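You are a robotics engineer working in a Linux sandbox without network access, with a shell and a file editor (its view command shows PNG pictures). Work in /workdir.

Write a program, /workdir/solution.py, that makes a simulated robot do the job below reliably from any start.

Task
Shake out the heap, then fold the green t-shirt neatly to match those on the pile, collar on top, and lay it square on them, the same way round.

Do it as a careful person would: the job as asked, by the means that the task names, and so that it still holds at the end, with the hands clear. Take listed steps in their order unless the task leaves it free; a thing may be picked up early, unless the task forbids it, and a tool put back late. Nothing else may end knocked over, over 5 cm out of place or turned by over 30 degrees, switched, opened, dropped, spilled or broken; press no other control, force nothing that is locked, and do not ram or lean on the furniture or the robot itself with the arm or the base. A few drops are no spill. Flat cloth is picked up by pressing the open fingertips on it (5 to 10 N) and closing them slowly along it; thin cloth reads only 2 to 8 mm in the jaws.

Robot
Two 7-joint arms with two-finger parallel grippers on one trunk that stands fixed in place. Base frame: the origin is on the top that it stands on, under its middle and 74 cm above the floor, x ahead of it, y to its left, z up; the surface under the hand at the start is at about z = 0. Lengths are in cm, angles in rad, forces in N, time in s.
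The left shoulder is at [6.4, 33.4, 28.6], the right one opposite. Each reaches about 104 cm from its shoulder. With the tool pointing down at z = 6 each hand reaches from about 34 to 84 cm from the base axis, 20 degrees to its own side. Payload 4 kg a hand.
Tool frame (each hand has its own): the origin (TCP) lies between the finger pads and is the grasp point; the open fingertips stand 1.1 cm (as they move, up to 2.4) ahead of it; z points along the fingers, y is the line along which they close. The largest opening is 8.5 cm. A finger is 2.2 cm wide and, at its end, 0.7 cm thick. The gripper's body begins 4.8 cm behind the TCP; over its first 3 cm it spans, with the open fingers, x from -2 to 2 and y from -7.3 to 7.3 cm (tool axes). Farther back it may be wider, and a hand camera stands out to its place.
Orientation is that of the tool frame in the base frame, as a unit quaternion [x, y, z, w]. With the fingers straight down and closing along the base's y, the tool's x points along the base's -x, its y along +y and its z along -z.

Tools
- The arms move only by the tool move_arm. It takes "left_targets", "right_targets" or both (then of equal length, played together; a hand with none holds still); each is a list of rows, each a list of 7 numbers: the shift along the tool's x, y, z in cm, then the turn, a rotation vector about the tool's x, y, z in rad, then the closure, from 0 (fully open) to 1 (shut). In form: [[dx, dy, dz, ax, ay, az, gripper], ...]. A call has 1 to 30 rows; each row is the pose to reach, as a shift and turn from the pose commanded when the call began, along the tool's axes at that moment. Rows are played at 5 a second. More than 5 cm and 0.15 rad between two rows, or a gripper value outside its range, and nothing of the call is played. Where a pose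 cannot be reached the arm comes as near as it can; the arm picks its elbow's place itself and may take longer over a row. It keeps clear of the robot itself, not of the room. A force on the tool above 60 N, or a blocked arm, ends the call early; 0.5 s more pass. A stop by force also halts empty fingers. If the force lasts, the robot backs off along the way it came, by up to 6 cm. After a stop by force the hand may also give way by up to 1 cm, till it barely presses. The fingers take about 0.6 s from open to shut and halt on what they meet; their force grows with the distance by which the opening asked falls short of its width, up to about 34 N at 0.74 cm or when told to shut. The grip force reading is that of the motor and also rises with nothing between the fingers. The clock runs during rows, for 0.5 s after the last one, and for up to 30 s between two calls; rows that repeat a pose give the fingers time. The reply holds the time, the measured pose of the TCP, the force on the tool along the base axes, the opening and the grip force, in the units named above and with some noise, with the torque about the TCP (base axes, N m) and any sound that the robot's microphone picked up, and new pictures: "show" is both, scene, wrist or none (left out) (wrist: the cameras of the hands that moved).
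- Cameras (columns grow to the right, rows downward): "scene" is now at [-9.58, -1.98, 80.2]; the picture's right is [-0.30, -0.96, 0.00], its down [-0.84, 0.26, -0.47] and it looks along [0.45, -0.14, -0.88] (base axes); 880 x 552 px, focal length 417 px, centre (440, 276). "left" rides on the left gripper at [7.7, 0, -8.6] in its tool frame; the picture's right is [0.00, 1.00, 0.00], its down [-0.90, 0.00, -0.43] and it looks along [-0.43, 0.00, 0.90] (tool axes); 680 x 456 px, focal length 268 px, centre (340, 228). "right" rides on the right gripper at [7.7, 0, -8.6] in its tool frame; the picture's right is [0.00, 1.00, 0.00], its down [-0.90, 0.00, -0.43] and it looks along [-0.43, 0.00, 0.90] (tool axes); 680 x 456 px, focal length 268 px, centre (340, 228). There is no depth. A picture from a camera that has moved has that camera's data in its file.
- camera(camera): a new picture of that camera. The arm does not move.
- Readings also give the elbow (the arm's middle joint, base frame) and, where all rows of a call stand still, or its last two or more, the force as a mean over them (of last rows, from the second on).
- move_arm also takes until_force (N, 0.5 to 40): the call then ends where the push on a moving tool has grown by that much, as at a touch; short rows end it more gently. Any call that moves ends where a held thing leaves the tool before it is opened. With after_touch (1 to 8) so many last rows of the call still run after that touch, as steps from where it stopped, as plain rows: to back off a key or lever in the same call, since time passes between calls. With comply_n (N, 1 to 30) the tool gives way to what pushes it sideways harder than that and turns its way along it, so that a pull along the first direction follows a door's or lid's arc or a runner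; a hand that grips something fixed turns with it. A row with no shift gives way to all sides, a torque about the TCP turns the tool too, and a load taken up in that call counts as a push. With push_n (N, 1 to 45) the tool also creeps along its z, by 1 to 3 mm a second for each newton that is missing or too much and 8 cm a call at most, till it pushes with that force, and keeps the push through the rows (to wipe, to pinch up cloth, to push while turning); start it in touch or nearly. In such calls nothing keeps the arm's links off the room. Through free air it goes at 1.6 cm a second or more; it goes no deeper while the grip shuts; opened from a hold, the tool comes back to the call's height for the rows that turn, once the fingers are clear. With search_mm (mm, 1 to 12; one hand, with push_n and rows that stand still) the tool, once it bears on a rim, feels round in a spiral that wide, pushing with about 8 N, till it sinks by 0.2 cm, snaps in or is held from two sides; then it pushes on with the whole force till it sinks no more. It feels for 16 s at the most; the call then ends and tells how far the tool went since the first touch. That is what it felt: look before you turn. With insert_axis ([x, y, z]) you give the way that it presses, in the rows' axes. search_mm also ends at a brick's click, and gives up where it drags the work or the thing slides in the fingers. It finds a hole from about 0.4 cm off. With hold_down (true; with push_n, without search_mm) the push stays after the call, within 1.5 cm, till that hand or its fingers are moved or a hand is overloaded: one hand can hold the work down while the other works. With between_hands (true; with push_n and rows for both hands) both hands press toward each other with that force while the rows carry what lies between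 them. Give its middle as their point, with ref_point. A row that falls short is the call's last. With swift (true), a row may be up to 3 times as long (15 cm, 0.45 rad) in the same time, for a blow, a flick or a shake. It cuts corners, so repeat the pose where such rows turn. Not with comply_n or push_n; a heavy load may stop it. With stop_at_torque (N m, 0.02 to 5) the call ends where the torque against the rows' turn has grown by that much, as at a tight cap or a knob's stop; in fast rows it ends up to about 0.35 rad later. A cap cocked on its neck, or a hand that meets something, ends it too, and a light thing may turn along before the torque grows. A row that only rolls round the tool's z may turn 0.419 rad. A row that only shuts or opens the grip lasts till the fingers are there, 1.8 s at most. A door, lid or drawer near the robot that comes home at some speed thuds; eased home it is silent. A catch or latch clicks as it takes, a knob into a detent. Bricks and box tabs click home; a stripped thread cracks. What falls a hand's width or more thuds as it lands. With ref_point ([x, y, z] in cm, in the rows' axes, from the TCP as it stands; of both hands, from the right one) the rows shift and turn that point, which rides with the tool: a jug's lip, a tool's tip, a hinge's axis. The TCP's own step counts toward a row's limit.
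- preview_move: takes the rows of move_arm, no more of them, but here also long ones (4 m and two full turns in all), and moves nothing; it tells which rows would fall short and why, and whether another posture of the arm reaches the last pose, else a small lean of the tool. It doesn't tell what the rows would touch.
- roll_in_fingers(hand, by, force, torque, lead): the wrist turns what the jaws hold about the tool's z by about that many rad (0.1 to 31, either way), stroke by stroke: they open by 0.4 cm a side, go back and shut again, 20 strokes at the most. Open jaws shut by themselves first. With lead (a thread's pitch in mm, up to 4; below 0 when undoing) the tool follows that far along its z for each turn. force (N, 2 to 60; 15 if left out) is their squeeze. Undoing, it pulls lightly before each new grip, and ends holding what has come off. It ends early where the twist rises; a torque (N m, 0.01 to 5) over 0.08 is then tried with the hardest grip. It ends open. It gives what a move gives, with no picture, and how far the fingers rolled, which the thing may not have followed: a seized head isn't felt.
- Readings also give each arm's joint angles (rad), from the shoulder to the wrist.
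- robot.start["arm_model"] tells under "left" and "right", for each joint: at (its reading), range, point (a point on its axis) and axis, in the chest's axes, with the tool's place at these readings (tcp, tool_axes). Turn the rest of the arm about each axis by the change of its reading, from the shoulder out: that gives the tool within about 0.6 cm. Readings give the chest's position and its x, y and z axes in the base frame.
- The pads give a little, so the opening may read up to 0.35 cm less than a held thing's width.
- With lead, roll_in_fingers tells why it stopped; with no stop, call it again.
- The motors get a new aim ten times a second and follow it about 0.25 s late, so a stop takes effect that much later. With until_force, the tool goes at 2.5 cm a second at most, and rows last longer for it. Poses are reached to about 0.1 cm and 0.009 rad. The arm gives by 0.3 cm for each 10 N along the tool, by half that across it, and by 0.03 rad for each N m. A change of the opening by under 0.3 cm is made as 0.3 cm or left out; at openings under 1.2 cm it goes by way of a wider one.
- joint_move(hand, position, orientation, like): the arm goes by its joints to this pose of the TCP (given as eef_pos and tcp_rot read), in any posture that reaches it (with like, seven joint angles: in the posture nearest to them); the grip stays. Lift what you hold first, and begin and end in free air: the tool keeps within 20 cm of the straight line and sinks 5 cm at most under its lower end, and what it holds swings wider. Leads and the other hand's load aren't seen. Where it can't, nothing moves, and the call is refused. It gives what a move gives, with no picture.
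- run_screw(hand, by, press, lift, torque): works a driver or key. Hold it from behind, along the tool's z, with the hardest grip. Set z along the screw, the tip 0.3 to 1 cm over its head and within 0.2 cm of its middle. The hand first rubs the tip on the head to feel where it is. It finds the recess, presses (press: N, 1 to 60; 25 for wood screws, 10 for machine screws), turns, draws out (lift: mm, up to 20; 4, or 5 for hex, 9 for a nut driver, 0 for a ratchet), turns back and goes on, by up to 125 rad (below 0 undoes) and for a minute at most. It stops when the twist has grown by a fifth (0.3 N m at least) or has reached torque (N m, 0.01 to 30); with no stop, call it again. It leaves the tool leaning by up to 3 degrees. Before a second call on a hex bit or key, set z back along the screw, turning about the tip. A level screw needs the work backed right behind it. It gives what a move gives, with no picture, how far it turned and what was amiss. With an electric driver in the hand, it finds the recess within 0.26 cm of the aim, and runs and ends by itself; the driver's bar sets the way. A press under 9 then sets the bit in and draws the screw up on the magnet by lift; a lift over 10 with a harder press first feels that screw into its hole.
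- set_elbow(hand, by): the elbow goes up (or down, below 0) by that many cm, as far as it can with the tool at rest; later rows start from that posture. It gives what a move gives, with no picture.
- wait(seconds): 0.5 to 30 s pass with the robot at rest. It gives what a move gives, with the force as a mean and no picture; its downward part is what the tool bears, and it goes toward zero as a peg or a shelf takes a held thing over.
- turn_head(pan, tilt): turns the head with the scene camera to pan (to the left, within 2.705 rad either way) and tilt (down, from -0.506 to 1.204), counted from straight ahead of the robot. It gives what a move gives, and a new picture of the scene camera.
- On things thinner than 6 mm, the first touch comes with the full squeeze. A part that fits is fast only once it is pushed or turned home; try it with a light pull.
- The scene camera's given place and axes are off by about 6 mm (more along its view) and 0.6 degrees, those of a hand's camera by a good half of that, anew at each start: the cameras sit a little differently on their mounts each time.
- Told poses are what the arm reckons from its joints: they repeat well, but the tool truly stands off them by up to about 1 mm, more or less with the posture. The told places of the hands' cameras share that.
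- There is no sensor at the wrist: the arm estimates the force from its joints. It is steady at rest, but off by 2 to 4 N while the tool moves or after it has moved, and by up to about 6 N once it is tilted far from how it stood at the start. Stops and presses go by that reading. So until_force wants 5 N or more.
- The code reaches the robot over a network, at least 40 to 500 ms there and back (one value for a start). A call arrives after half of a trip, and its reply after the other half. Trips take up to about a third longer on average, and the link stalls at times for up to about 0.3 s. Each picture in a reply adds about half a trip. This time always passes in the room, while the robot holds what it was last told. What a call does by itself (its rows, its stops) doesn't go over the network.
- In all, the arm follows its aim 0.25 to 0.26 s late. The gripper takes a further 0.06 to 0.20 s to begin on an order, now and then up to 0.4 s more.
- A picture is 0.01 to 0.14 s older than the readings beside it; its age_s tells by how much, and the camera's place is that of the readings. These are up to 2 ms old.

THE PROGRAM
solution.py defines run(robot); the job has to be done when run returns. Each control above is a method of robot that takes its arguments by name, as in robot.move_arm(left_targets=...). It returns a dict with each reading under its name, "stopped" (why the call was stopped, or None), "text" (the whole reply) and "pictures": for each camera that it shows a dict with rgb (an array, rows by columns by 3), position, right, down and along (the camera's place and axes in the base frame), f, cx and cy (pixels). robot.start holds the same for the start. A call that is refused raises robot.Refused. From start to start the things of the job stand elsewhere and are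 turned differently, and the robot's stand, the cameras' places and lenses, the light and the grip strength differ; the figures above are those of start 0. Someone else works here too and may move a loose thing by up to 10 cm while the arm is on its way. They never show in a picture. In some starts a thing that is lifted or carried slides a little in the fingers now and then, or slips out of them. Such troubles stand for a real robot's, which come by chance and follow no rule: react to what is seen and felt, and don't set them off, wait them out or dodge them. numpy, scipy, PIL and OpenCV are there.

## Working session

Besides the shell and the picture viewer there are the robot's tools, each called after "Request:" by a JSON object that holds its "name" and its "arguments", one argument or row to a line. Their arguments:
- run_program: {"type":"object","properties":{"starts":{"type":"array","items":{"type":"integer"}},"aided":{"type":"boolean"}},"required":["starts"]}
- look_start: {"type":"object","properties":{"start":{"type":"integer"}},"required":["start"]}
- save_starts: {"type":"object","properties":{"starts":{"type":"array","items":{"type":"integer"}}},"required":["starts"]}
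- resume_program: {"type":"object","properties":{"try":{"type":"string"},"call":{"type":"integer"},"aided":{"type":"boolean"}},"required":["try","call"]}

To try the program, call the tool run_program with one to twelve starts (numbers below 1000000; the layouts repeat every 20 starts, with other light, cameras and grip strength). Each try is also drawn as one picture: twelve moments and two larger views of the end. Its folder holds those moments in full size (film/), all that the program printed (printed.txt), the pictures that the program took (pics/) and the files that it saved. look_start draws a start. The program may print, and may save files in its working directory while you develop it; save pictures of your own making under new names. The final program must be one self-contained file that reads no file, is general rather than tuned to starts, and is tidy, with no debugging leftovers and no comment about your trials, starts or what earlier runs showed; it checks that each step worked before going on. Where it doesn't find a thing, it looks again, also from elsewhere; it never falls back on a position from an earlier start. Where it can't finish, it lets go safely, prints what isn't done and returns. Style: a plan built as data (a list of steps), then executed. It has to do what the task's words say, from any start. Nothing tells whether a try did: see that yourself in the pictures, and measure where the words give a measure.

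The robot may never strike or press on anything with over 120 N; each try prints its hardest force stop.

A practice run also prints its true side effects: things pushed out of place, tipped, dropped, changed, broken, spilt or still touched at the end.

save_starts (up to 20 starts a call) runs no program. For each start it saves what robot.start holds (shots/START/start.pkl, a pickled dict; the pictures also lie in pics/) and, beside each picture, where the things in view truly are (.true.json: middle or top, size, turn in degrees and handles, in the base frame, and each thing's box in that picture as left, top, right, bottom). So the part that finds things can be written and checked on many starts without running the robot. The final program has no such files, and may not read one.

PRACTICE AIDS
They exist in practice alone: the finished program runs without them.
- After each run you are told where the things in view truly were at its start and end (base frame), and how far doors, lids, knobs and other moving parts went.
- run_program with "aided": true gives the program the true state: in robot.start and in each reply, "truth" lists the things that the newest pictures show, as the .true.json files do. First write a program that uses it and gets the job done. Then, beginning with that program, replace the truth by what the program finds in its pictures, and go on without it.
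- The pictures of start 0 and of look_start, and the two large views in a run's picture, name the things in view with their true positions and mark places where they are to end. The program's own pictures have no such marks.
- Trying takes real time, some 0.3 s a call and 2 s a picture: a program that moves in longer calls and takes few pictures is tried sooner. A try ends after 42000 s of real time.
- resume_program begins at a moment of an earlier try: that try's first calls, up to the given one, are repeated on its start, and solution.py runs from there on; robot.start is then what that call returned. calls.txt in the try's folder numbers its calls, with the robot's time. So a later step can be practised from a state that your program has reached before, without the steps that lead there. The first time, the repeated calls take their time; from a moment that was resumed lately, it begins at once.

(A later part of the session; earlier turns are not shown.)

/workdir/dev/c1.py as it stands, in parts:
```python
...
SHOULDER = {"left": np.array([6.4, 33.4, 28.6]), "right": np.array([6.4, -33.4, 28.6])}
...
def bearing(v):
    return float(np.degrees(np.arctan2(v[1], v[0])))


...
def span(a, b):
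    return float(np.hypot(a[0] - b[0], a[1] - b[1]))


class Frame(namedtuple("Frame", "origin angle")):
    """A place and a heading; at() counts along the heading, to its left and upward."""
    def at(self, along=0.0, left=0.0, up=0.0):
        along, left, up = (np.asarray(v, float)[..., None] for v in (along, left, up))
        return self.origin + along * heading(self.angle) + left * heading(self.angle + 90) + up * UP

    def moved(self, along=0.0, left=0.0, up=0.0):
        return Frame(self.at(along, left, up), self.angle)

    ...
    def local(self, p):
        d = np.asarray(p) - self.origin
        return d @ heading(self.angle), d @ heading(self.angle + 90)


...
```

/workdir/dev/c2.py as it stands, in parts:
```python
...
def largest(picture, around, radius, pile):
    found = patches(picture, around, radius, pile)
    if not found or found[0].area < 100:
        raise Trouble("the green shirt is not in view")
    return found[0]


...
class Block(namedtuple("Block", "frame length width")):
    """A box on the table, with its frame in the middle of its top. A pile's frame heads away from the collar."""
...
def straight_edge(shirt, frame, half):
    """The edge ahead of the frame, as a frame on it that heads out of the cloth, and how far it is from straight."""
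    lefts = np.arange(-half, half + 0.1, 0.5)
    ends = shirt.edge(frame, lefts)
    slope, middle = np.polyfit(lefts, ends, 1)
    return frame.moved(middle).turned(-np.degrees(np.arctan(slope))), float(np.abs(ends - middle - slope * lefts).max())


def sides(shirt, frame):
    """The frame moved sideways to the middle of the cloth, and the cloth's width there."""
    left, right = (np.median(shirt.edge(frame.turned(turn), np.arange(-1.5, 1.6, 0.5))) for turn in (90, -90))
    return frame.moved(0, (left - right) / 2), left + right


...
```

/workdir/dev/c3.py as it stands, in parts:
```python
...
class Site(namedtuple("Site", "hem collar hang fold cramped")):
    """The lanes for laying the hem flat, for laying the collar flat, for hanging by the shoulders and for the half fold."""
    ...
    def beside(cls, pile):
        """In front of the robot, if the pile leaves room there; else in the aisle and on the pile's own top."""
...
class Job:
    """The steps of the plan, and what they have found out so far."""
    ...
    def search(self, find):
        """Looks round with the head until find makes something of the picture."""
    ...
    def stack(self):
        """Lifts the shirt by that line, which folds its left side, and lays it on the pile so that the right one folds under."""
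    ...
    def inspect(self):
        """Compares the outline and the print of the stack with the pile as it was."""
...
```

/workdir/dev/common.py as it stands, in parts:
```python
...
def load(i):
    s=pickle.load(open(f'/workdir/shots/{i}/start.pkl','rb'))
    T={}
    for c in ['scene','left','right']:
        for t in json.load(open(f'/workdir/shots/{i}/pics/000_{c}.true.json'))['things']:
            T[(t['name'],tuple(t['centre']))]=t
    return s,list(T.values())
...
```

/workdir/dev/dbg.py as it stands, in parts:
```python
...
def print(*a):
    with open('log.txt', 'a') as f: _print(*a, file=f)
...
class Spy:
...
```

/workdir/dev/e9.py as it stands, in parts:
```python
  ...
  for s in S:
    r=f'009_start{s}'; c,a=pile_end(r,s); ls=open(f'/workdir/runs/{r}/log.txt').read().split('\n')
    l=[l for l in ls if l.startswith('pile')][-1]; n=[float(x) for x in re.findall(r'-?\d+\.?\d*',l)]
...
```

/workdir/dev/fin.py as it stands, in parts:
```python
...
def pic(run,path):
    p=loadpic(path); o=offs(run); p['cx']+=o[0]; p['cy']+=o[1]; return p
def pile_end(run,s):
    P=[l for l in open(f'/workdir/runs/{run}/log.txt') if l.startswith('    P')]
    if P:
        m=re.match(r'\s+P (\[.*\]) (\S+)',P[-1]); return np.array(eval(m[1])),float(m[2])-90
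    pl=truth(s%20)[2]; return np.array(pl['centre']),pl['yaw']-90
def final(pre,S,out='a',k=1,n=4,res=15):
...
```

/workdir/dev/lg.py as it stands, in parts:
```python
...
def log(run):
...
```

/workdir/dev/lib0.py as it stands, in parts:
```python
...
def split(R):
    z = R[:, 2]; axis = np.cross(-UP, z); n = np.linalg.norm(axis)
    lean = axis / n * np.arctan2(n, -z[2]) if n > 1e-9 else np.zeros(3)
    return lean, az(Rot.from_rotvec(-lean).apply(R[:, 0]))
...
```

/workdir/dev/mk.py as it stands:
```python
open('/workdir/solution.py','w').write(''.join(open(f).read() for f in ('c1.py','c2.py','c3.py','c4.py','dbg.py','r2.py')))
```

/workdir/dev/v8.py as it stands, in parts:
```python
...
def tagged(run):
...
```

```bash
cd /workdir/dev; cat v8.py; cat common.py | head -60
```

```text
from common import *
import re,sys,os
def tagged(run):
    "[(tag, {cam: path})] in order"
    P=pics(run); G={}
    for p in P:
        b=os.path.basename(p); G.setdefault(int(b[:3]),{})[b[4:-4]]=p
    G=[G[k] for k in sorted(G) if k]
    L=[l.split() for l in open(f'/workdir/runs/{run}/log.txt') if l.startswith('#')]
    out=[]
    for l in L:
        tag,name=l[1],l[2]
        if 'REFUSED' in l: continue
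        has=name in('turn_head','camera') or (name=='move_arm' and ('PIC' in l or (run<'009' and (tag.split('/')[-1] in('pinch','shake','release','stack')))))
        if has and G: out.append((tag+':'+name,G.pop(0)))
    return out
def get(run,tag,k=0,cam='right'):
    T=[g for t,g in tagged(run) if re.search(tag,t) and cam in g]
    return T[k][cam] if len(T)>k>=-len(T) else None
def top(path,c,a,half=26,res=8,z=.4,label=''):
    im=gm(rortho(loadpic(path),c,a,half,res,z),.6) if path else np.zeros((int(2*half*res),)*2+(3,),np.uint8)
    cv2.putText(im,label,(4,14),0,.5,(255,0,0),1); return im
S8=[0,1,2,3,6,7,11,13,14,15,16,19]
if __name__=='__main__':
    save('/workdir/pics/a.png',tile([top(get(f'008_start{s}','^spread/see_shirt'),(27,0),25,label=str(s)) for s in S8],4))
    save('/workdir/pics/b.png',tile([top(get(f'008_start{s}','^halve/see_shirt'),(28,0),0,label=str(s)) for s in S8],4))
    save('/workdir/pics/c.png',tile([top(get(f'008_start{s}','^check_half/see_half'),(21,3),25,label=str(s)) for s in S8],4))
    save('/workdir/pics/d.png',tile([top(get(f'008_start{s}','^stack/see_half'),(21,3),25,label=str(s)) for s in S8],4))
import pickle, json, numpy as np, cv2
def load(i):
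    s=pickle.load(open(f'/workdir/shots/{i}/start.pkl','rb'))
    T={}
    for c in ['scene','left','right']:
        for t in json.load(open(f'/workdir/shots/{i}/pics/000_{c}.true.json'))['things']:
            T[(t['name'],tuple(t['centre']))]=t
    return s,list(T.values())
def proj(p,P):
    d=np.asarray(P,float)-np.asarray(p['position'])
    z=d@np.asarray(p['along'])
    return np.stack([p['cx']+p['f']*(d@np.asarray(p['right']))/z,p['cy']+p['f']*(d@np.asarray(p['down']))/z],-1)
def unproj(p,uv,z=0):
    uv=np.asarray(uv,float)
    r=np.asarray(p['along'])+((uv[...,0:1]-p['cx'])*np.asarray(p['right'])+(uv[...,1:2]-p['cy'])*np.asarray(p['down']))/p['f']
    o=np.asarray(p['position'])
    return o+r*((z-o[2])/r[...,2:3])
def ortho(p,x0=-40,x1=80,y0=-80,y1=60,res=4,z=0,grid=True):
    xs=x1-(np.arange(int((x1-x0)*res))+.5)/res; ys=y1-(np.arange(int((y1-y0)*res))+.5)/res
    X,Y=np.meshgrid(xs,ys,indexing='ij')
    uv=proj(p,np.stack([X,Y,X*0+z],-1)).astype(np.float32)
    im=cv2.remap(p['rgb'],uv[...,0],uv[...,1],cv2.INTER_LINEAR)
    if grid:
        o=im.copy()
        for x in range(int(np.ceil(x0/10)*10),int(x1)+1,10):
            r=int((x1-x)*res); cv2.line(o,(0,r),(im.shape[1],r),(255,255,0) if x else (255,0,0),1); cv2.putText(im,str(x),(2,r-2),0,.35,(255,0,255),1);cv2.putText(o,str(x),(2,r-2),0,.35,(255,0,255),1)
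        for y in range(int(np.ceil(y0/10)*10),int(y1)+1,10):
            c=int((y1-y)*res); cv2.line(o,(c,0),(c,im.shape[0]),(255,255,0) if y else (255,0,0),1); cv2.putText(im,str(y),(c+2,10),0,.35,(255,0,255),1);cv2.putText(o,str(y),(c+2,10),0,.35,(255,0,255),1)
        im=cv2.addWeighted(im,.75,o,.25,0)
    return im
def loadpic(path):
    p=json.load(open(path[:-4]+'.json')); p={k:(np.array(v) if isinstance(v,list) else v) for k,v in p.items()}
    p['rgb']=cv2.imread(path)[...,::-1].copy(); return p
def tile(ims,n):
    h=max(i.shape[0] for i in ims); w=max(i.shape[1] for i in ims)
    ims=[np.pad(i,((0,h-i.shape[0]),(0,w-i.shape[1]),(0,0))) for i in ims]
    while len(ims)%n: ims.append(ims[0]*0)
    return np.vstack([np.hstack(ims[k:k+n]) for k in range(0,len(ims),n)])
def save(path,im): cv2.imwrite(path,im[...,::-1])
import glob
def gm(im,g=.7): return (255*(im/255.)**g).astype(np.uint8)
def pics(run,cam=''): return sorted(glob.glob(f'/workdir/runs/{run}/pics/*{cam}.png'))
def sheet(paths,n=3,k=1.,out='v',flip=()):
    ims=[]
    for i,p in enumerate(paths):
        im=gm(loadpic(p)['rgb'])
        if i in flip: im=im[::-1,::-1].copy()
        im=cv2.resize(im,None,fx=k*680/im.shape[1],fy=k*680/im.shape[1],interpolation=cv2.INTER_AREA)
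        cv2.putText(im,p.split('/')[-3]+' '+p.split('/')[-1][:-4],(5,15),0,.5,(255,0,0),1); ims.append(im)
    save(f'/workdir/pics/{out}.png',tile(ims,n))
def crop(path,c,w,h=None,size=600,g=.6):
    p=loadpic(path); h=h or w
    if len(c)==3: c=proj(p,c)
    im=cv2.getRectSubPix(p['rgb'],(int(w),int(h)),(float(c[0]),float(c[1])))
    return gm(cv2.resize(im,None,fx=size/w,fy=size/w,interpolation=cv2.INTER_CUBIC),g)
def hd(a): return np.array([np.cos(np.radians(a)),np.sin(np.radians(a)),0])
def rortho(p,c,a,half=18,res=14,z=0):
    "top view about c; picture up = heading a"
    n=int(2*half*res); t=half-(np.arange(n)+.5)/res
    P=np.array([c[0],c[1],z])+t[:,None,None]*hd(a)+t[None,:,None]*hd(a+90)
```

```bash
cd /workdir/dev; python3 -c "
from fin import *
final('013',[0,1,2,5,6,4,8,9,10,14,3],k=0)
"; sed -n 96,245p /workdir/runs/013_start11/log.txt | grep -v '^    [lr] p=' | cut -c1-210 | head -90
```

```text
    T [31.0, 1.3, 28.1] [[37.1, -10.6, 8.3], [23.8, 15.5, 10.3], [21.3, 21.4, 38.1], [41.0, -20.1, 36.2]] [30.5, 1.3, 27.2] 0.15
    P [51.0, -27.7, 5.2] 121.0
stretch 23.40 of 23.40
FAULT ('shake_out/shake', 'right', 'slip', 1)
#25 shake_out/shake move_arm rows=8 t=70.6 real=1009   
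    T [22.2, 19.4, 15.4] [[24.3, 14.8, 0.2], [30.7, 23.6, 10.3], [21.4, 21.5, 40.1], [20.3, 12.2, 0.6]] [24.4, 24.5, 17.0] 0.11
    P [51.0, -27.7, 5.2] 121.0
Could not shake out the heap: nothing is in the right hand.
#26 let_go move_arm rows=30 t=77.5 real=1322   
    T [21.6, 6.2, 5.7] [[22.6, 13.8, 0.2], [31.4, 9.2, 0.5], [18.5, -6.2, 22.3], [18.1, 13.9, 0.1]] [25.9, 3.8, 2.8] 0.24
    P [51.0, -27.7, 5.2] 121.0
#27 let_go move_arm rows=5 t=79.0 real=1373   
    T [21.1, 2.1, 2.0] [[22.3, 13.4, 0.2], [32.2, 5.3, 0.7], [18.6, -15.1, 8.0], [18.1, 13.9, 0.2]] [25.7, 0.1, 1.4] 0.32
    P [51.0, -27.7, 5.2] 121.0
#28 let_go move_arm rows=4 t=85.8 real=1548   
    T [21.1, 1.9, 1.8] [[22.3, 13.4, 0.2], [32.2, 5.3, 0.7], [18.0, -16.0, 6.7], [18.1, 13.9, 0.2]] [25.7, 0.1, 1.4] 0.33
    P [51.0, -27.7, 5.2] 121.0
#29 let_go move_arm rows=4 t=87.4 real=1584   
    T [21.0, 1.7, 1.5] [[22.3, 13.4, 0.2], [32.2, 5.3, 0.7], [16.7, -20.4, 1.9], [18.1, 13.9, 0.2]] [25.7, 0.1, 1.4] 0.35
    P [51.0, -27.7, 5.2] 121.0
#30 shake_out/search turn_head rows= t=88.4 real=1588 PIC 
    T [21.0, 1.7, 1.5] [[22.3, 13.4, 0.2], [32.2, 5.3, 0.7], [16.7, -20.4, 1.9], [18.1, 13.9, 0.2]] [25.7, 0.1, 1.4] 0.35
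    P [51.0, -27.7, 5.2] 121.0
#31 shake_out/look/travel joint_move rows=0 t=96.2 real=1608   
    T [21.0, 1.7, 1.5] [[22.3, 13.4, 0.2], [32.2, 5.3, 0.7], [16.7, -20.4, 1.9], [18.1, 13.9, 0.2]] [25.7, 0.1, 1.4] 0.35
    P [51.0, -27.7, 5.2] 121.0
#32 shake_out/look/look_down/travel joint_move rows=0 t=103.8 real=1628   
    T [21.0, 1.7, 1.5] [[22.3, 13.4, 0.2], [32.2, 5.3, 0.7], [16.7, -20.4, 1.9], [18.1, 13.9, 0.2]] [25.7, 0.1, 1.4] 0.35
#33 shake_out/look/look_down camera rows= t=None real=1629 PIC 
    T [21.0, 1.7, 1.5] [[22.3, 13.4, 0.2], [32.2, 5.3, 0.7], [16.7, -20.4, 1.9], [18.1, 13.9, 0.2]] [25.7, 0.1, 1.4] 0.35
G1 Pose(tip=array([25.74, 16.43,  0.  ]), yaw=-96.85921894920907, lean=array([ 0., -0., -0.]))
G1 Pose(tip=array([ 17.13, -20.33,   0.  ]), yaw=-93.9582017535567, lean=array([ -1.24, -17.96,   0.  ]))
#34 shake_out/pinch/travel joint_move rows=0 t=107.9 real=1640   
    T [21.0, 1.7, 1.5] [[22.3, 13.4, 0.2], [32.2, 5.3, 0.7], [16.7, -20.4, 1.9], [18.1, 13.9, 0.2]] [25.7, 0.1, 1.4] 0.35
    P [51.0, -27.7, 5.2] 121.0
#35 shake_out/pinch/travel joint_move rows=0 t=110.5 real=1646   
    T [21.0, 1.7, 1.5] [[22.3, 13.4, 0.2], [32.2, 5.3, 0.7], [16.7, -20.4, 1.9], [18.1, 13.9, 0.2]] [25.7, 0.1, 1.4] 0.35
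    P [51.0, -27.7, 5.2] 121.0
#36 shake_out/pinch move_arm rows=2 t=112.0 real=1651   
    T [21.0, 1.7, 1.5] [[22.3, 13.4, 0.2], [32.2, 5.3, 0.7], [16.7, -20.4, 1.9], [18.1, 13.9, 0.2]] [25.7, 0.1, 1.4] 0.35
    P [51.0, -27.7, 5.2] 121.0
#37 shake_out/pinch move_arm rows=10 t=116.1 real=1783   
    T [20.8, 1.7, 1.9] [[23.6, 13.9, 0.8], [32.2, 5.4, 0.9], [17.2, -21.5, 4.4], [18.0, 13.9, 0.2]] [25.7, 0.1, 1.4] 0.33
    P [51.0, -27.7, 5.2] 121.0
#38 shake_out move_arm rows=10 t=118.7 real=1876   
    T [29.7, 2.4, 31.2] [[23.4, 15.5, 34.3], [32.8, 12.2, 31.4], [39.7, -17.8, 38.4], [23.9, 13.5, 13.5]] [27.6, 1.7, 32.1] 0.22
    P [51.0, -27.7, 5.2] 121.0
#39 shake_out/stretch move_arm rows=10 t=121.6 real=1986  stopped in row 10 (right hand): the force on the tool changed by as much as was asked; the commanded pose now lies on the row's line, as far along as th
    T [30.3, 1.7, 32.8] [[21.8, 19.5, 34.1], [32.1, 7.7, 27.8], [41.5, -21.4, 38.2], [25.1, 12.8, 15.5]] [29.1, -9.1, 27.4] 0.21
    P [51.0, -27.7, 5.2] 121.0
stretch 22.39 of 23.40
#40 shake_out/shake move_arm rows=8 t=124.3 real=2084   
    T [30.2, 1.6, 34.6] [[21.9, 19.0, 36.2], [31.9, 7.6, 29.5], [41.2, -21.1, 40.4], [24.2, 12.7, 17.1]] [29.1, -9.3, 28.6] 0.21
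    P [51.0, -27.7, 5.2] 121.0
#41 shake_out/lay move_arm rows=10 t=127.3 real=2193   
    T [18.3, -4.1, 3.8] [[9.2, 9.5, 5.3], [22.6, 3.8, 0.8], [26.2, -24.3, 9.3], [16.7, 9.3, 0.4]] [21.3, -14.0, 0.3] 0.23
    P [51.0, -27.7, 5.2] 121.0
#42 shake_out/lay move_arm rows=7 t=129.4 real=2244   
    T [18.0, -4.1, 1.5] [[8.2, 12.9, 0.1], [22.6, 3.8, 0.8], [28.8, -25.5, 0.9], [16.7, 9.2, 0.4]] [21.3, -13.9, 0.2] 0.31
    P [51.0, -27.7, 5.2] 121.0
#43 spread/look/travel joint_move rows=0 t=132.4 real=2251   
    T [18.0, -4.1, 1.5] [[8.2, 12.9, 0.1], [22.6, 3.8, 0.8], [28.8, -25.5, 0.9], [16.7, 9.2, 0.4]] [21.3, -13.9, 0.2] 0.31
    P [51.0, -27.7, 5.2] 121.0
#44 spread/look/look_down/travel joint_move rows=0 t=136.1 real=2263   
    T [18.0, -4.1, 1.5] [[8.2, 12.9, 0.1], [22.6, 3.8, 0.8], [28.8, -25.5, 0.9], [16.7, 9.2, 0.4]] [21.3, -13.9, 0.2] 0.31
#45 spread/look/look_down camera rows= t=None real=2265 PIC 
    T [18.0, -4.1, 1.5] [[8.2, 12.9, 0.1], [22.6, 3.8, 0.8], [28.8, -25.5, 0.9], [16.7, 9.2, 0.4]] [21.3, -13.9, 0.2] 0.31
edge (Frame(origin=array([22.74, -2.04,  0.4 ]), angle=10.812870626725985), 1.8991704429309904)
#46 spread/pinch/travel joint_move rows=0 t=142.0 real=2283   
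    T [18.0, -4.1, 1.5] [[8.2, 12.9, 0.1], [22.6, 3.8, 0.8], [28.8, -25.5, 0.9], [16.7, 9.2, 0.4]] [21.3, -13.9, 0.2] 0.31
    P [51.0, -27.7, 5.2] 121.0
#47 spread/pinch/travel joint_move rows=0 t=145.7 real=2293   
    T [18.0, -4.1, 1.5] [[8.2, 12.9, 0.1], [22.6, 3.8, 0.8], [28.8, -25.5, 0.9], [16.7, 9.2, 0.4]] [21.3, -13.9, 0.2] 0.31
    P [51.0, -27.7, 5.2] 121.0
#48 spread/pinch move_arm rows=2 t=146.8 real=2296   
    T [18.0, -4.1, 1.5] [[8.2, 12.9, 0.1], [22.6, 3.8, 0.8], [28.8, -25.5, 0.9], [16.7, 9.2, 0.4]] [21.3, -13.9, 0.2] 0.31
    P [51.0, -27.7, 5.2] 121.0
#49 spread/pinch move_arm rows=10 t=155.4 real=2711   
    T [18.3, -4.0, 2.0] [[8.9, 13.4, 0.1], [22.0, 4.2, 1.0], [29.0, -24.4, 0.9], [16.8, 9.4, 0.4]] [21.8, -13.8, 0.2] 0.29
    P [51.0, -27.7, 5.2] 121.0
#50 spread move_arm rows=11 t=158.3 real=2847   
    T [22.9, 1.7, 39.4] [[25.7, 19.6, 34.2], [26.1, 8.8, 38.2], [26.4, -18.8, 38.7], [23.6, 16.5, 38.0]] [21.5, -6.6, 29.9] 0.21
#51 spread/stretch move_arm rows=3 t=159.5 real=2895   
    T [23.0, 1.8, 40.0] [[25.2, 21.9, 34.1], [26.1, 9.0, 39.0], [26.2, -20.5, 39.0], [23.6, 17.4, 37.6]] [22.5, -6.4, 30.6] 0.21
stretch 16.01 of 16.01
#52 spread/shake move_arm rows=8 t=161.9 real=3014   
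    T [23.0, 1.8, 41.0] [[24.4, 23.3, 35.5], [26.4, 9.0, 39.5], [26.0, -20.3, 39.8], [23.8, 17.5, 38.7]] [22.7, -6.4, 31.4] 0.21
#53 spread/lay move_arm rows=16 t=165.7 real=3286   
    T [48.3, 1.8, 4.3] [[49.3, 23.4, -1.6], [52.2, 9.0, 2.5], [45.6, -19.3, 5.4], [49.6, 17.3, 1.7]] [43.0, -5.5, 0.7] 0.22
    P [51.0, -27.7, 5.2] 121.0
```

View /workdir/pics/a.png

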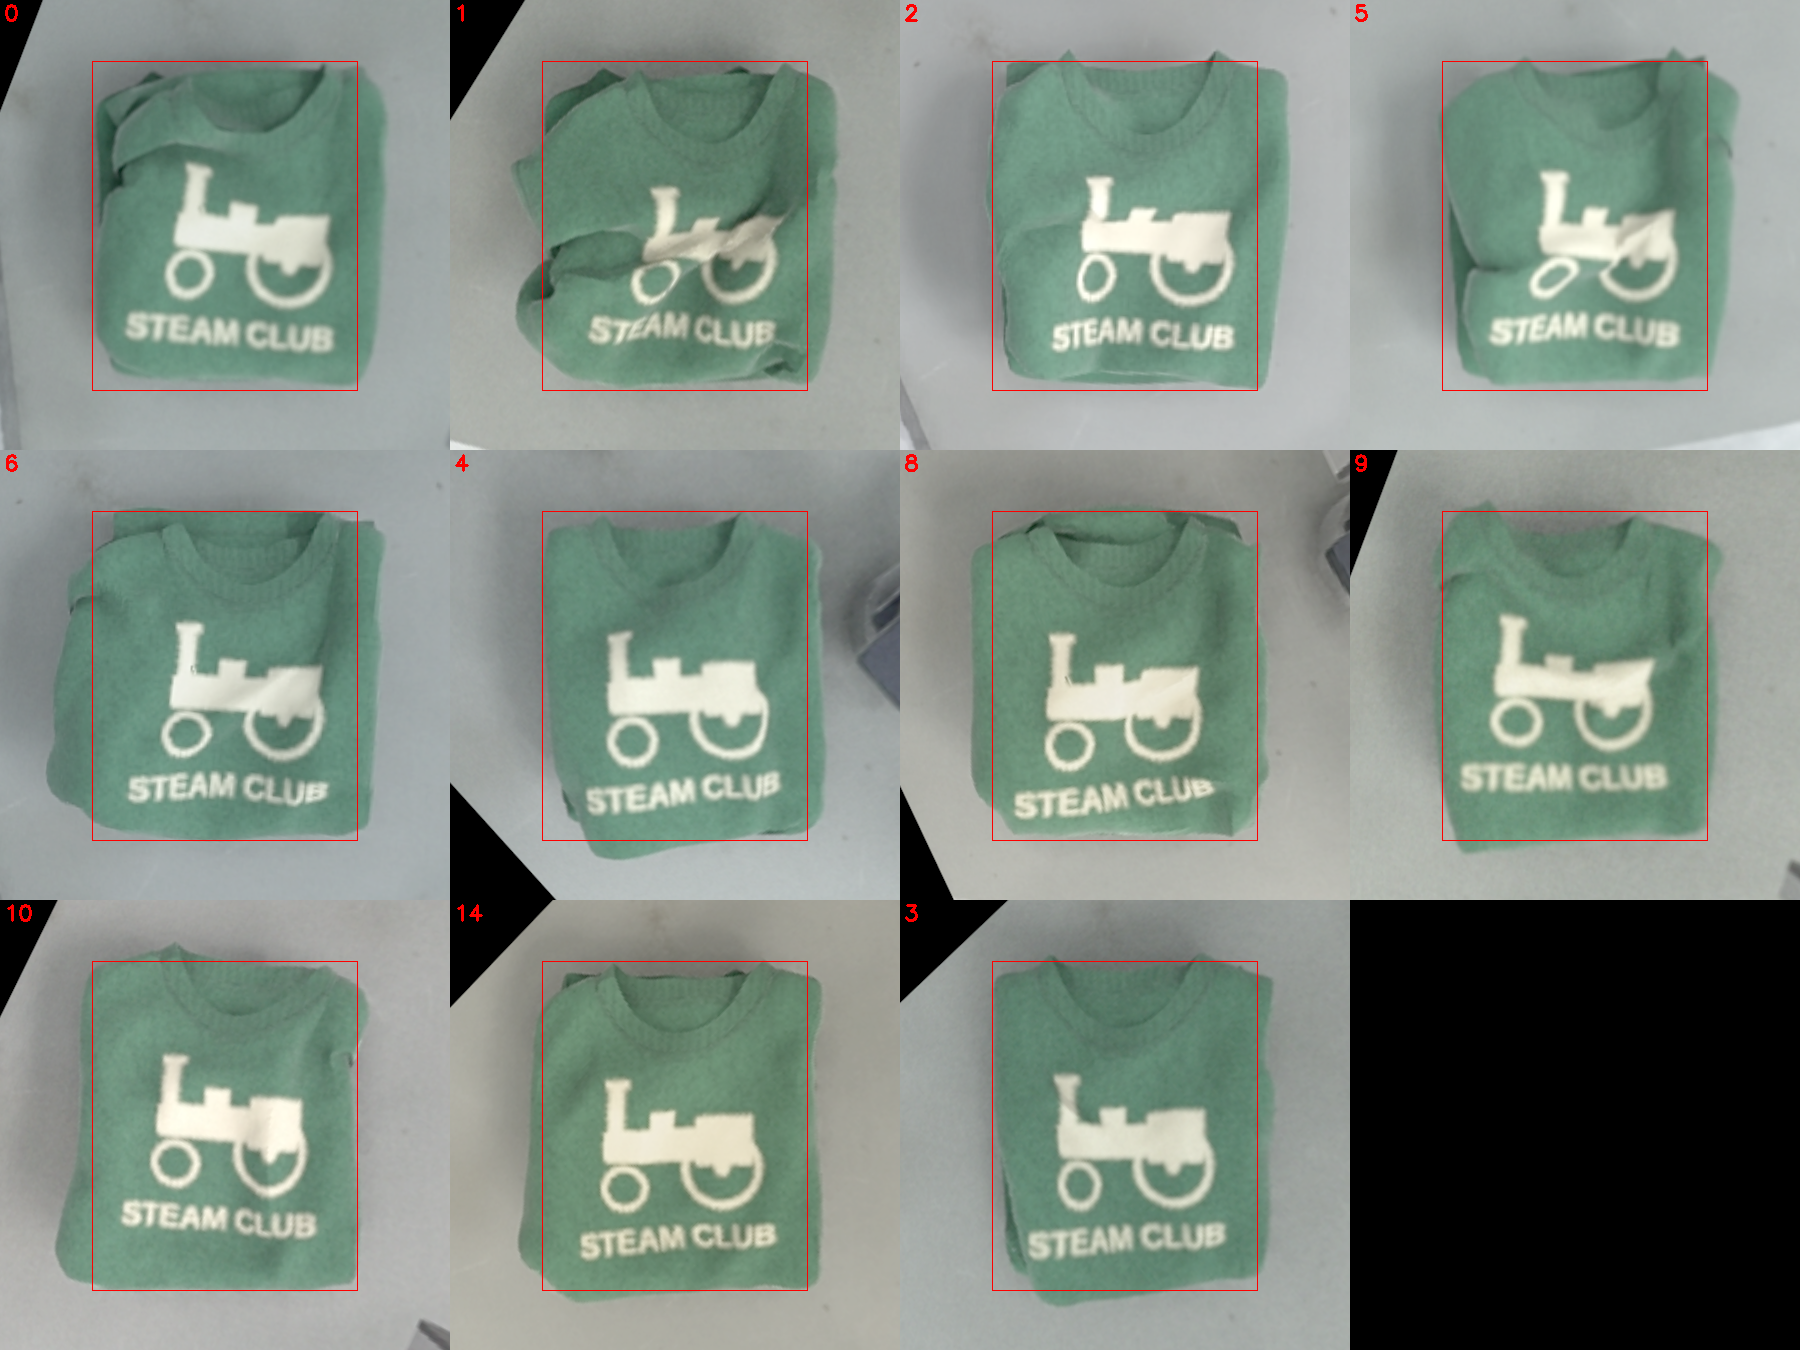

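```bash
cd /workdir/dev; sed -n 575,606p /workdir/runs/013_start9/log.txt | cut -c1-250; cat > a13.py <<'EOF'
from fin import *
import importlib.util
src=open('c1.py').read()+open('c2.py').read(); exec(src)
def spreadlooks(run):
    out=[]
    L=log(run); 
    paths=[g['right'] for t,g in tagged(run) if re.search('^spread/(see_shirt/)?look/look_down',t) and 'right' in g]
    opens=[e.get('open') for e in L if re.search('^spread/(see_shirt/)?look/look_down$',e['tag']) and e['name']=='camera']
    return list(zip(paths,opens))
ims=[]
for run in sorted(os.listdir('/workdir/runs')):
    if run[:3] not in('011','012','013') or not os.path.exists(f'/workdir/runs/{run}/log.txt'): continue
    s=int(run.split('start')[1]); c,a=pile_end(run,s); pile=Block(Frame(np.array([c[0],c[1],6.2]),a),21.7,17.7)
    cr=s%20 in(4,8)
    for k,(p,o) in enumerate(spreadlooks(run)):
        P=pic(run,p); laid=Frame(np.zeros(3),bearing(SHOULDER['left'])).moved(20.5) if cr else Frame(np.array([32,1,0.]),25)
        spot=laid.at(-3,0,.4)
        try:
            sh=largest(P,spot,36,pile); hem,bow=straight_edge(sh,Frame(sh.middle,laid.angle),9); mid,w=sides(sh,hem.moved(-6))
            al,le=mid.local(sh.outline)
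            print(run,k,'C' if cr else ' ',o,f'area {sh.area:.0f} bow {bow:.1f} w {w:.1f} ang {hem.angle-laid.angle:.0f} back {6-al.min():.1f} left {le.max():.1f} right {le.min():.1f} print {len(sh.emblem)*.04:.0f}')
        except Exception as e: print(run,k,e)
EOF
python3 a13.py
```

```text
    T [38.8, -1.5, -0.6] [[39.9, -9.4, 0.2], [39.2, 3.8, -16.2], [26.6, 18.0, 0.2], [36.6, -13.8, 1.3]] [25.8, -7.6, 0.2] 0.5
    P [43.7, -25.0, 5.2] 141.0
#136 halve/see_shirt/look/look_down/travel joint_move rows=0 t=431.6 real=7370   
    r p=[20.32, -3.2, 38.44] F=[-1.1, -0.7, 1.7] w=3.49 g=0.1 q=[1.13, -0.04, -0.07, 1.66, 0.08, 1.42, -0.69]
    T [38.8, -1.5, -0.6] [[39.9, -9.4, 0.2], [39.2, 3.8, -16.2], [26.6, 18.0, 0.2], [36.6, -13.8, 1.3]] [25.8, -7.6, 0.2] 0.5
#137 halve/see_shirt/look/look_down camera rows= t=None real=7372 PIC 
    T [38.8, -1.5, -0.6] [[39.9, -9.4, 0.2], [39.2, 3.8, -16.2], [26.6, 18.0, 0.2], [36.6, -13.8, 1.3]] [25.8, -7.6, 0.2] 0.5
pile is Block(frame=Frame(origin=array([ 43.8 , -24.9 ,   6.02]), angle=51.0), length=21.844003160003787, width=17.8325791492001)
print Frame(origin=array([31.07, -3.93,  0.4 ]), angle=14.0)
shoulders {'left': array([24.2,  5.8,  0.4]), 'right': array([ 33.4, -20. ,   0.4])} 27.4
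#138 halve/pinch/travel joint_move rows=0 t=436.1 real=7385   
    r p=[35.67, -19.44, 23.4] F=[-2.0, 0.4, 1.6] w=3.49 g=0.1 q=[0.43, 0.13, 0.01, 1.97, -0.0, 1.04, -1.74]
    T [38.8, -1.5, -0.6] [[39.9, -9.4, 0.2], [39.2, 3.8, -16.2], [26.6, 18.0, 0.2], [36.6, -13.8, 1.3]] [25.8, -7.6, 0.2] 0.5
    P [43.7, -25.0, 5.2] 141.0
#139 halve/pinch/travel joint_move rows=0 t=440.2 real=7398   
    l p=[26.45, 6.4, 23.45] F=[0.2, 0.8, -1.3] w=3.56 g=0.0 q=[0.85, 0.16, -0.07, 1.94, 0.01, 1.05, 0.4]
    T [38.8, -1.5, -0.6] [[39.9, -9.4, 0.2], [39.2, 3.8, -16.2], [26.6, 18.0, 0.2], [36.6, -13.8, 1.3]] [25.8, -7.6, 0.2] 0.5
    P [43.7, -25.0, 5.2] 141.0
#140 halve/pinch move_arm rows=2 t=441.9 real=7404   
    l p=[26.43, 6.28, 15.34] F=[1.1, -0.5, -0.8] w=3.24 g=0.0 q=[0.89, 0.28, -0.03, 2.09, 0.01, 0.76, 0.41] 
    r p=[35.62, -19.47, 15.38] F=[-1.0, 0.1, 2.8] w=3.2 g=0.0 q=[0.44, 0.27, 0.01, 2.12, 0.0, 0.76, -1.75]
    T [38.8, -1.5, -0.6] [[39.9, -9.4, 0.2], [39.2, 3.8, -16.2], [26.6, 18.0, 0.2], [36.6, -13.8, 1.3]] [25.8, -7.6, 0.2] 0.5
    P [43.7, -25.0, 5.2] 141.0
#141 halve/pinch move_arm rows=10 t=443.4 real=7417  stopped in row 4 (right hand): the force on the tool passed its limit at 60 N (the readings are from after the stop); the commanded pose is now the measured one 
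    l p=[26.53, 6.25, 8.27] F=[0.7, 0.9, -0.9] w=3.24 g=0.1 q=[0.88, 0.45, -0.04, 2.17, 0.03, 0.52, 0.39] 
    r p=[35.77, -19.38, 8.44] F=[0.9, -1.0, 2.7] w=3.2 g=0.3 q=[0.44, 0.43, 0.02, 2.2, -0.01, 0.52, -1.74]
    T [38.8, -1.5, -0.6] [[39.9, -9.4, 0.2], [39.2, 3.8, -16.2], [26.6, 18.0, 0.2], [36.6, -13.8, 1.3]] [25.8, -7.6, 0.2] 0.5
    P [43.7, -25.0, 5.1] 141.0
Could not fold it in half: stopped in row 4 (right hand): the force on the tool passed its limit at 60 N (the readings are from after the stop); the commanded pose is now the measured one.
#142 let_go move_arm rows=4 t=445.1 real=7432   
    l p=[26.49, 6.29, 23.27] F=[0.7, 0.8, -0.5] w=3.24 g=0.0 q=[0.85, 0.16, -0.07, 1.94, 0.01, 1.04, 0.41] 
    r p=[35.82, -19.35, 23.5] F=[-0.9, -0.7, 1.1] w=3.2 g=0.0 q=[0.45, 0.14, 0.03, 1.96, 0.0, 1.05, -1.75]
011_start40 0   None area 928 bow 0.2 w 32.1 ang 1 back 29.2 left 24.5 right -23.7 print 12
011_start41 0   None area 911 bow 0.3 w 31.8 ang 2 back 28.6 left 24.1 right -23.5 print 10
011_start43 0   None area 933 bow 0.3 w 31.8 ang 1 back 28.2 left 24.5 right -24.8 print 26
011_start44 0 C None area 753 bow 0.3 w 32.3 ang 2 back 23.4 left 23.7 right -24.4 print 38
011_start47 0   None area 882 bow 0.2 w 31.9 ang 2 back 26.8 left 23.1 right -24.5 print 24
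011_start48 0 C None area 577 bow 0.3 w 31.7 ang -1 back 19.6 left 24.4 right -15.9 print 38
011_start52 0   None area 874 bow 0.3 w 31.8 ang 4 back 28.0 left 23.0 right -24.2 print 10
011_start53 0   None area 943 bow 0.2 w 32.0 ang -0 back 29.3 left 24.2 right -23.9 print 17
011_start54 0   None area 758 bow 0.2 w 32.2 ang -1 back 23.6 left 25.0 right -19.9 print 36
011_start56 0   None area 731 bow 0.3 w 32.0 ang -1 back 22.9 left 24.8 right -20.0 print 25
011_start57 0   None area 847 bow 0.3 w 31.6 ang 4 back 27.3 left 23.2 right -24.3 print 9
011_start58 0   None area 967 bow 0.3 w 32.2 ang 2 back 30.1 left 25.0 right -24.1 print 22
012_start0 0   0.68 area 960 bow 0.3 w 31.9 ang 2 back 29.8 left 24.2 right -23.9 print 25
012_start1 0   0.69 area 1001 bow 0.3 w 32.1 ang 0 back 31.0 left 24.8 right -24.5 print 24
012_start10 0   0.68 area 984 bow 0.2 w 32.0 ang 3 back 30.6 left 24.1 right -23.3 print 15
012_start2 0   0.68 area 992 bow 0.2 w 31.8 ang 0 back 30.6 left 25.0 right -23.8 print 26
012_start3 0   0.57 area 797 bow 0.2 w 32.1 ang -1 back 25.4 left 24.6 right -20.1 print 22
012_start3 1   0.58 area 864 bow 0.2 w 31.9 ang -1 back 27.1 left 25.2 right -16.7 print 35
012_start4 0 C 0.5 area 704 bow 0.2 w 31.9 ang 3 back 21.0 left 22.5 right -24.7 print 45
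012_start5 0   0.63 area 906 bow 0.3 w 32.1 ang 1 back 27.7 left 24.3 right -24.3 print 26
012_start5 1   0.63 area 902 bow 0.3 w 32.2 ang 4 back 27.9 left 25.0 right -23.4 print 27
012_start6 0   0.63 area 917 bow 0.2 w 31.9 ang 2 back 28.1 left 24.1 right -24.4 print 9
012_start7 0   0.64 area 912 bow 0.3 w 32.1 ang 3 back 28.1 left 23.8 right -25.0 print 15
012_start7 1   0.62 area 916 bow 0.5 w 31.9 ang -15 back 34.2 left 20.7 right -26.7 print 0
012_start7 2   0.62 area 942 bow 0.5 w 33.6 ang -18 back 33.3 left 20.8 right -27.4 print 0
012_start8 0 C 0.5 area 720 bow 0.3 w 32.6 ang 3 back 22.6 left 23.7 right -18.4 print 38
012_start9 0   0.55 area 803 bow 0.2 w 32.4 ang -2 back 25.2 left 25.7 right -20.4 print 27
013_start0 0   0.66 area 920 bow 0.2 w 31.5 ang 1 back 28.8 left 23.9 right -24.0 print 13
013_start1 0   0.65 area 950 bow 0.6 w 32.0 ang -2 back 29.4 left 23.8 right -25.4 print 10
013_start10 0   0.62 area 911 bow 0.3 w 31.7 ang -1 back 28.5 left 21.4 right -24.6 print 62
013_start10 1   0.49 area 737 bow 0.5 w 26.2 ang -0 back 28.7 left 16.2 right -14.1 print 38
013_start11 0   0.31 area 420 bow 1.9 w 35.4 ang -14 back 14.8 left 22.1 right -22.4 print 3
013_start14 0   0.52 area 737 bow 0.3 w 31.9 ang 0 back 22.9 left 24.0 right -21.1 print 25
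013_start2 0   0.64 area 932 bow 0.2 w 31.8 ang 0 back 28.1 left 23.7 right -25.5 print 23
013_start3 0   0.63 area 890 bow 0.2 w 32.1 ang 1 back 28.0 left 24.0 right -24.2 print 9
013_start4 0 C 0.5 area 678 bow 0.5 w 32.0 ang -2 back 20.9 left 21.9 right -25.3 print 18
013_start5 0   0.65 area 922 bow 0.3 w 32.1 ang 1 back 28.9 left 24.0 right -23.4 print 5
013_start6 0   0.6 area 894 bow 0.2 w 32.1 ang 1 back 27.1 left 23.6 right -24.7 print 43
013_start8 0 C 0.48 area 692 bow 0.3 w 32.6 ang 2 back 22.8 left 23.6 right -17.5 print 42
013_start9 0   0.55 area 800 bow 0.4 w 32.3 ang -1 back 25.4 left 25.9 right -18.7 print 15
013_start9 1   0.33 area 496 bow 1.7 w 26.2 ang -12 back 23.1 left 13.1 right -19.0 print 0
013_start9 2   0.37 area 520 bow 0.8 w 29.5 ang -5 back 17.0 left 20.0 right -26.9 print 0
```

```bash
cd /workdir/runs; for r in 011_start54 011_start48 012_start4; do echo == $r; sed -n '58,64p' $r/calls.txt | cut -c1-120; grep -A2 '^#\(60\|61\|62\) ' $r/log.txt | cut -c1-130; done; python3 -c "
import pickle; s=pickle.load(open('/workdir/shots/14/start.pkl','rb')); print([k for k in s])"
```

```text
== 011_start54
58 181.8 s joint_move
59 182.9 s move_arm
60 191.0 s move_arm
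61 197.9 s move_arm
62 205.4 s move_arm
63 210.3 s move_arm
64 213.2 s move_arm
#60 stack/pinch move_arm rows=10 t=191.0 real=3118 PIC  
    l p=[26.56, 14.4, 5.54] F=[-0.2, -0.2, 1.1] w=0.65 g=12.8 q=[0.5, 0.5, -0.07, 2.3, -0.28, 0.47, -0.72] 
    r p=[13.91, 9.05, 5.54] F=[1.1, -1.2, -3.7] w=0.43 g=27.3 q=[1.47, 0.61, 0.02, 1.98, 0.2, 0.49, -1.23]
#61 stack move_arm rows=5 t=197.9 real=3352   
    l p=[26.52, 14.38, 4.05] F=[0.4, -3.4, 0.5] w=4.8 g=0.1 q=[0.49, 0.55, -0.09, 2.31, -0.29, 0.41, -0.7] 
    r p=[13.91, 9.03, 4.0] F=[0.3, -0.9, -3.1] w=4.75 g=0.0 q=[1.48, 0.65, 0.03, 1.98, 0.21, 0.46, -1.24]
#62 stack/pinch move_arm rows=8 t=205.4 real=3633 PIC  
    l p=[26.57, 14.49, 5.61] F=[0.7, -1.2, 0.2] w=0.72 g=14.5 q=[0.51, 0.5, -0.06, 2.3, -0.27, 0.47, -0.72] 
    r p=[13.98, 8.92, 5.54] F=[0.1, 2.3, -4.8] w=0.76 g=20.5 q=[1.47, 0.61, 0.02, 1.98, 0.2, 0.5, -1.23]
== 011_start48
58 187.5 s joint_move
59 194.7 s joint_move
60 195.7 s move_arm
61 203.2 s move_arm
62 206.1 s move_arm
63 213.2 s move_arm
64 217.1 s move_arm
#60 stack/pinch/travel joint_move rows=0 t=194.7 real=3379   
    l p=[25.44, 11.99, 29.15] F=[0.5, 0.2, -1.0] w=3.56 g=0.0 q=[0.48, -0.03, -0.13, 1.96, -0.21, 1.22, -1.5]
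#61 stack/pinch move_arm rows=2 t=195.7 real=3383   
    l p=[24.57, 10.73, 21.41] F=[-0.2, 1.0, -1.6] w=4.89 g=0.1 q=[0.51, 0.08, -0.16, 2.14, -0.23, 0.94, -1.5] 
    r p=[14.53, -3.89, 21.45] F=[-0.2, 1.8, 1.8] w=4.83 g=0.1 q=[1.35, 0.03, 0.03, 2.17, 0.05, 0.82, -0.39]
#62 stack/pinch move_arm rows=10 t=203.2 real=3737 PIC  
    l p=[23.21, 8.73, 11.59] F=[0.2, 0.1, -1.9] w=0.57 g=6.2 q=[0.6, 0.3, -0.19, 2.31, -0.27, 0.51, -1.52] 
    r p=[15.31, -2.59, 11.46] F=[-0.1, -0.8, 0.1] w=0.43 g=27.5 q=[1.33, 0.28, 0.02, 2.31, 0.09, 0.43, -0.42]
== 012_start4
58 190.2 s joint_move
59 197.7 s joint_move
60 198.8 s move_arm
61 206.6 s move_arm
62 213.6 s move_arm
63 217.0 s move_arm
64 221.8 s move_arm
#60 stack/pinch/travel joint_move rows=0 t=197.7 real=3394   
    l p=[22.59, 5.18, 28.99] F=[0.3, 0.9, 0.0] w=3.51 g=0.2 q=[0.72, 0.04, -0.06, 1.92, -0.29, 1.17, -1.57]
    T [21.4, -11.8, 4.8] [[26.2, -18.9, 0.2], [5.7, -7.4, 6.4], [6.4, -3.1, 0.9], [34.4, -24.0, 0.7]] [16.8, -20.7, 7.1] 0.43
#61 stack/pinch move_arm rows=2 t=198.8 real=3400   
    l p=[21.22, 3.46, 21.32] F=[-0.3, 0.5, 0.7] w=4.81 g=0.2 q=[0.76, 0.14, -0.1, 2.08, -0.32, 0.9, -1.55] 
    r p=[9.92, -9.84, 21.78] F=[-0.1, 0.8, 1.1] w=4.81 g=0.1 q=[1.49, -0.05, 0.02, 2.23, 0.07, 0.97, -0.61]
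--
#62 stack/pinch move_arm rows=10 t=206.6 real=3785 PIC  
    l p=[19.12, 0.79, 11.79] F=[1.5, 0.2, -0.9] w=0.65 g=11.2 q=[0.86, 0.35, -0.1, 2.22, -0.46, 0.52, -1.47] 
    r p=[10.51, -9.89, 11.64] F=[-0.4, -0.5, -1.2] w=0.44 g=26.9 q=[1.44, 0.19, 0.0, 2.44, 0.09, 0.51, -0.61]
['stopped', 'text', 't', 'left_eef_pos', 'left_tcp_rot', 'left_force', 'left_torque', 'left_width', 'left_grip_force', 'left_joint angles', 'left_elbow', 'right_eef_pos', 'right_tcp_rot', 'right_force', 'right_torque', 'right_width', 'right_grip_force', 'right_joint angles', 'right_elbow', 'chest position', 'chest axes', 'head pan, tilt', 'pictures', 'arm_model']
```

```bash
cd /workdir/dev; for r in 011_start54 011_start48 012_start4; do grep '^pile' /workdir/runs/$r/log.txt | head -1; done
python3 - <<'EOF'
import pickle,re,numpy as np
M={}
for s in (14,8,4):
    st=pickle.load(open(f'/workdir/shots/{s}/start.pkl','rb')); M[s]={k:st[k] for k in('arm_model','head pan, tilt')}
def off(r):
    l=[l for l in open(f'/workdir/runs/{r}/log.txt') if l.startswith('pile') and l.rstrip().endswith(']')][-1]
    return [float(x) for x in l[l.rindex('[')+1:l.rindex(']')].split()]
CASES=[((26.56,14.4),14,((35.85,-33.5,6.0),65,21.75,17.66),((31.77,6.63,.4),23.1),22.55,off('011_start54')),
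((23.21,8.73),8,((22.4,-2.85,6.02),56.5,21.36,17.4),((31.75,4.93,6.82),55.4),21.36,off('011_start48')),
((19.12,.79),4,((16.37,-9.25,6.17),51.5,21.12,17.19),((27.29,-3.69,6.97),51.5),21.36,off('012_start4'))]
open('r3.py','w').write(f'''
V = dict(again=0, open_pile=5.6, limit=420)
MODELS = {M!r}
CASES = {CASES!r}
def run(robot):
    import traceback
    np.set_printoptions(precision=2, suppress=True, legacy="1.25")
    try:
        _, lay, pile, fold, length, off = min(CASES, key=lambda c: span(c[0], robot.start["left_eef_pos"]))
        spy = Spy(robot); spy.__dict__["start"] = {{**MODELS[lay], **robot.start}}
        job = Job(spy)
        job.pile = Block(Frame(np.array(pile[0]), pile[1]), *pile[2:]); job.site = Site.beside(job.pile)
        job.fold, job.length, job.camera_offset = Frame(np.array(fold[0]), fold[1]), length, np.array(off)
        print("pile seen", job.camera_offset, job.hands.opening)
        job.stack(); job.inspect()
    except Exception:
        print("FAILED", traceback.format_exc())
''')
open('/workdir/solution.py','w').write(''.join(open(f).read() for f in ('c1.py','c2.py','c3.py','c4.py','dbg.py','r3.py')))
EOF
cd /workdir; python3 -c "import solution"
```

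```text
pile seen [ 37.47 -30.01   5.89] [-4.24 -1.77]
pile seen [24.56  0.41  5.35] [1.48 2.33]
pile seen [18.82 -6.23  4.82] [-2.87  3.96]
```

Request:
{"name": "resume_program", "arguments": {
  "try": "011_start54",
  "call": 60,
  "aided": true
}}

```text
start 54: the program ran to its end; ended at 222 s after 8 calls; force stops 0; side effects: none; picture: runs/014_start54/film.png
truly, at the start (base frame, cm): green club t-shirt middle [25.7, -14.2, 3.4], its own corners (two of the hem, then the upper outer ends) [[27.8, -6.4, 0.1], [26.4, -13.5, 0.1], [14.8, -15.2, 0.1], [34.8, -11.7, 0.1]], the middle of its top edge [20.4, -21.5, 0.8], 20% lying open; folded green t-shirt middle [35.7, -33.7, 5.2], turned 154.0 degrees; folded green t-shirt middle [35.0, -34.5, 3.1], turned 155.0 degrees; folded green t-shirt middle [35.9, -34.3, 1.0], turned 153.0 degrees
truly, at the end (base frame, cm): green club t-shirt middle [35.8, -33.7, 7.4], its own corners (two of the hem, then the upper outer ends) [[32.9, -42.9, 6.4], [32.2, -38.9, 6.4], [39.5, -34.1, 7.6], [34.3, -33.7, 6.3]], the middle of its top edge [29.5, -42.1, 7.8], 28% lying open; folded green t-shirt middle [35.7, -33.7, 5.2], turned 154.0 degrees; folded green t-shirt middle [35.0, -34.5, 3.1], turned 155.0 degrees; folded green t-shirt middle [35.8, -34.4, 1.0], turned 153.0 degrees
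```

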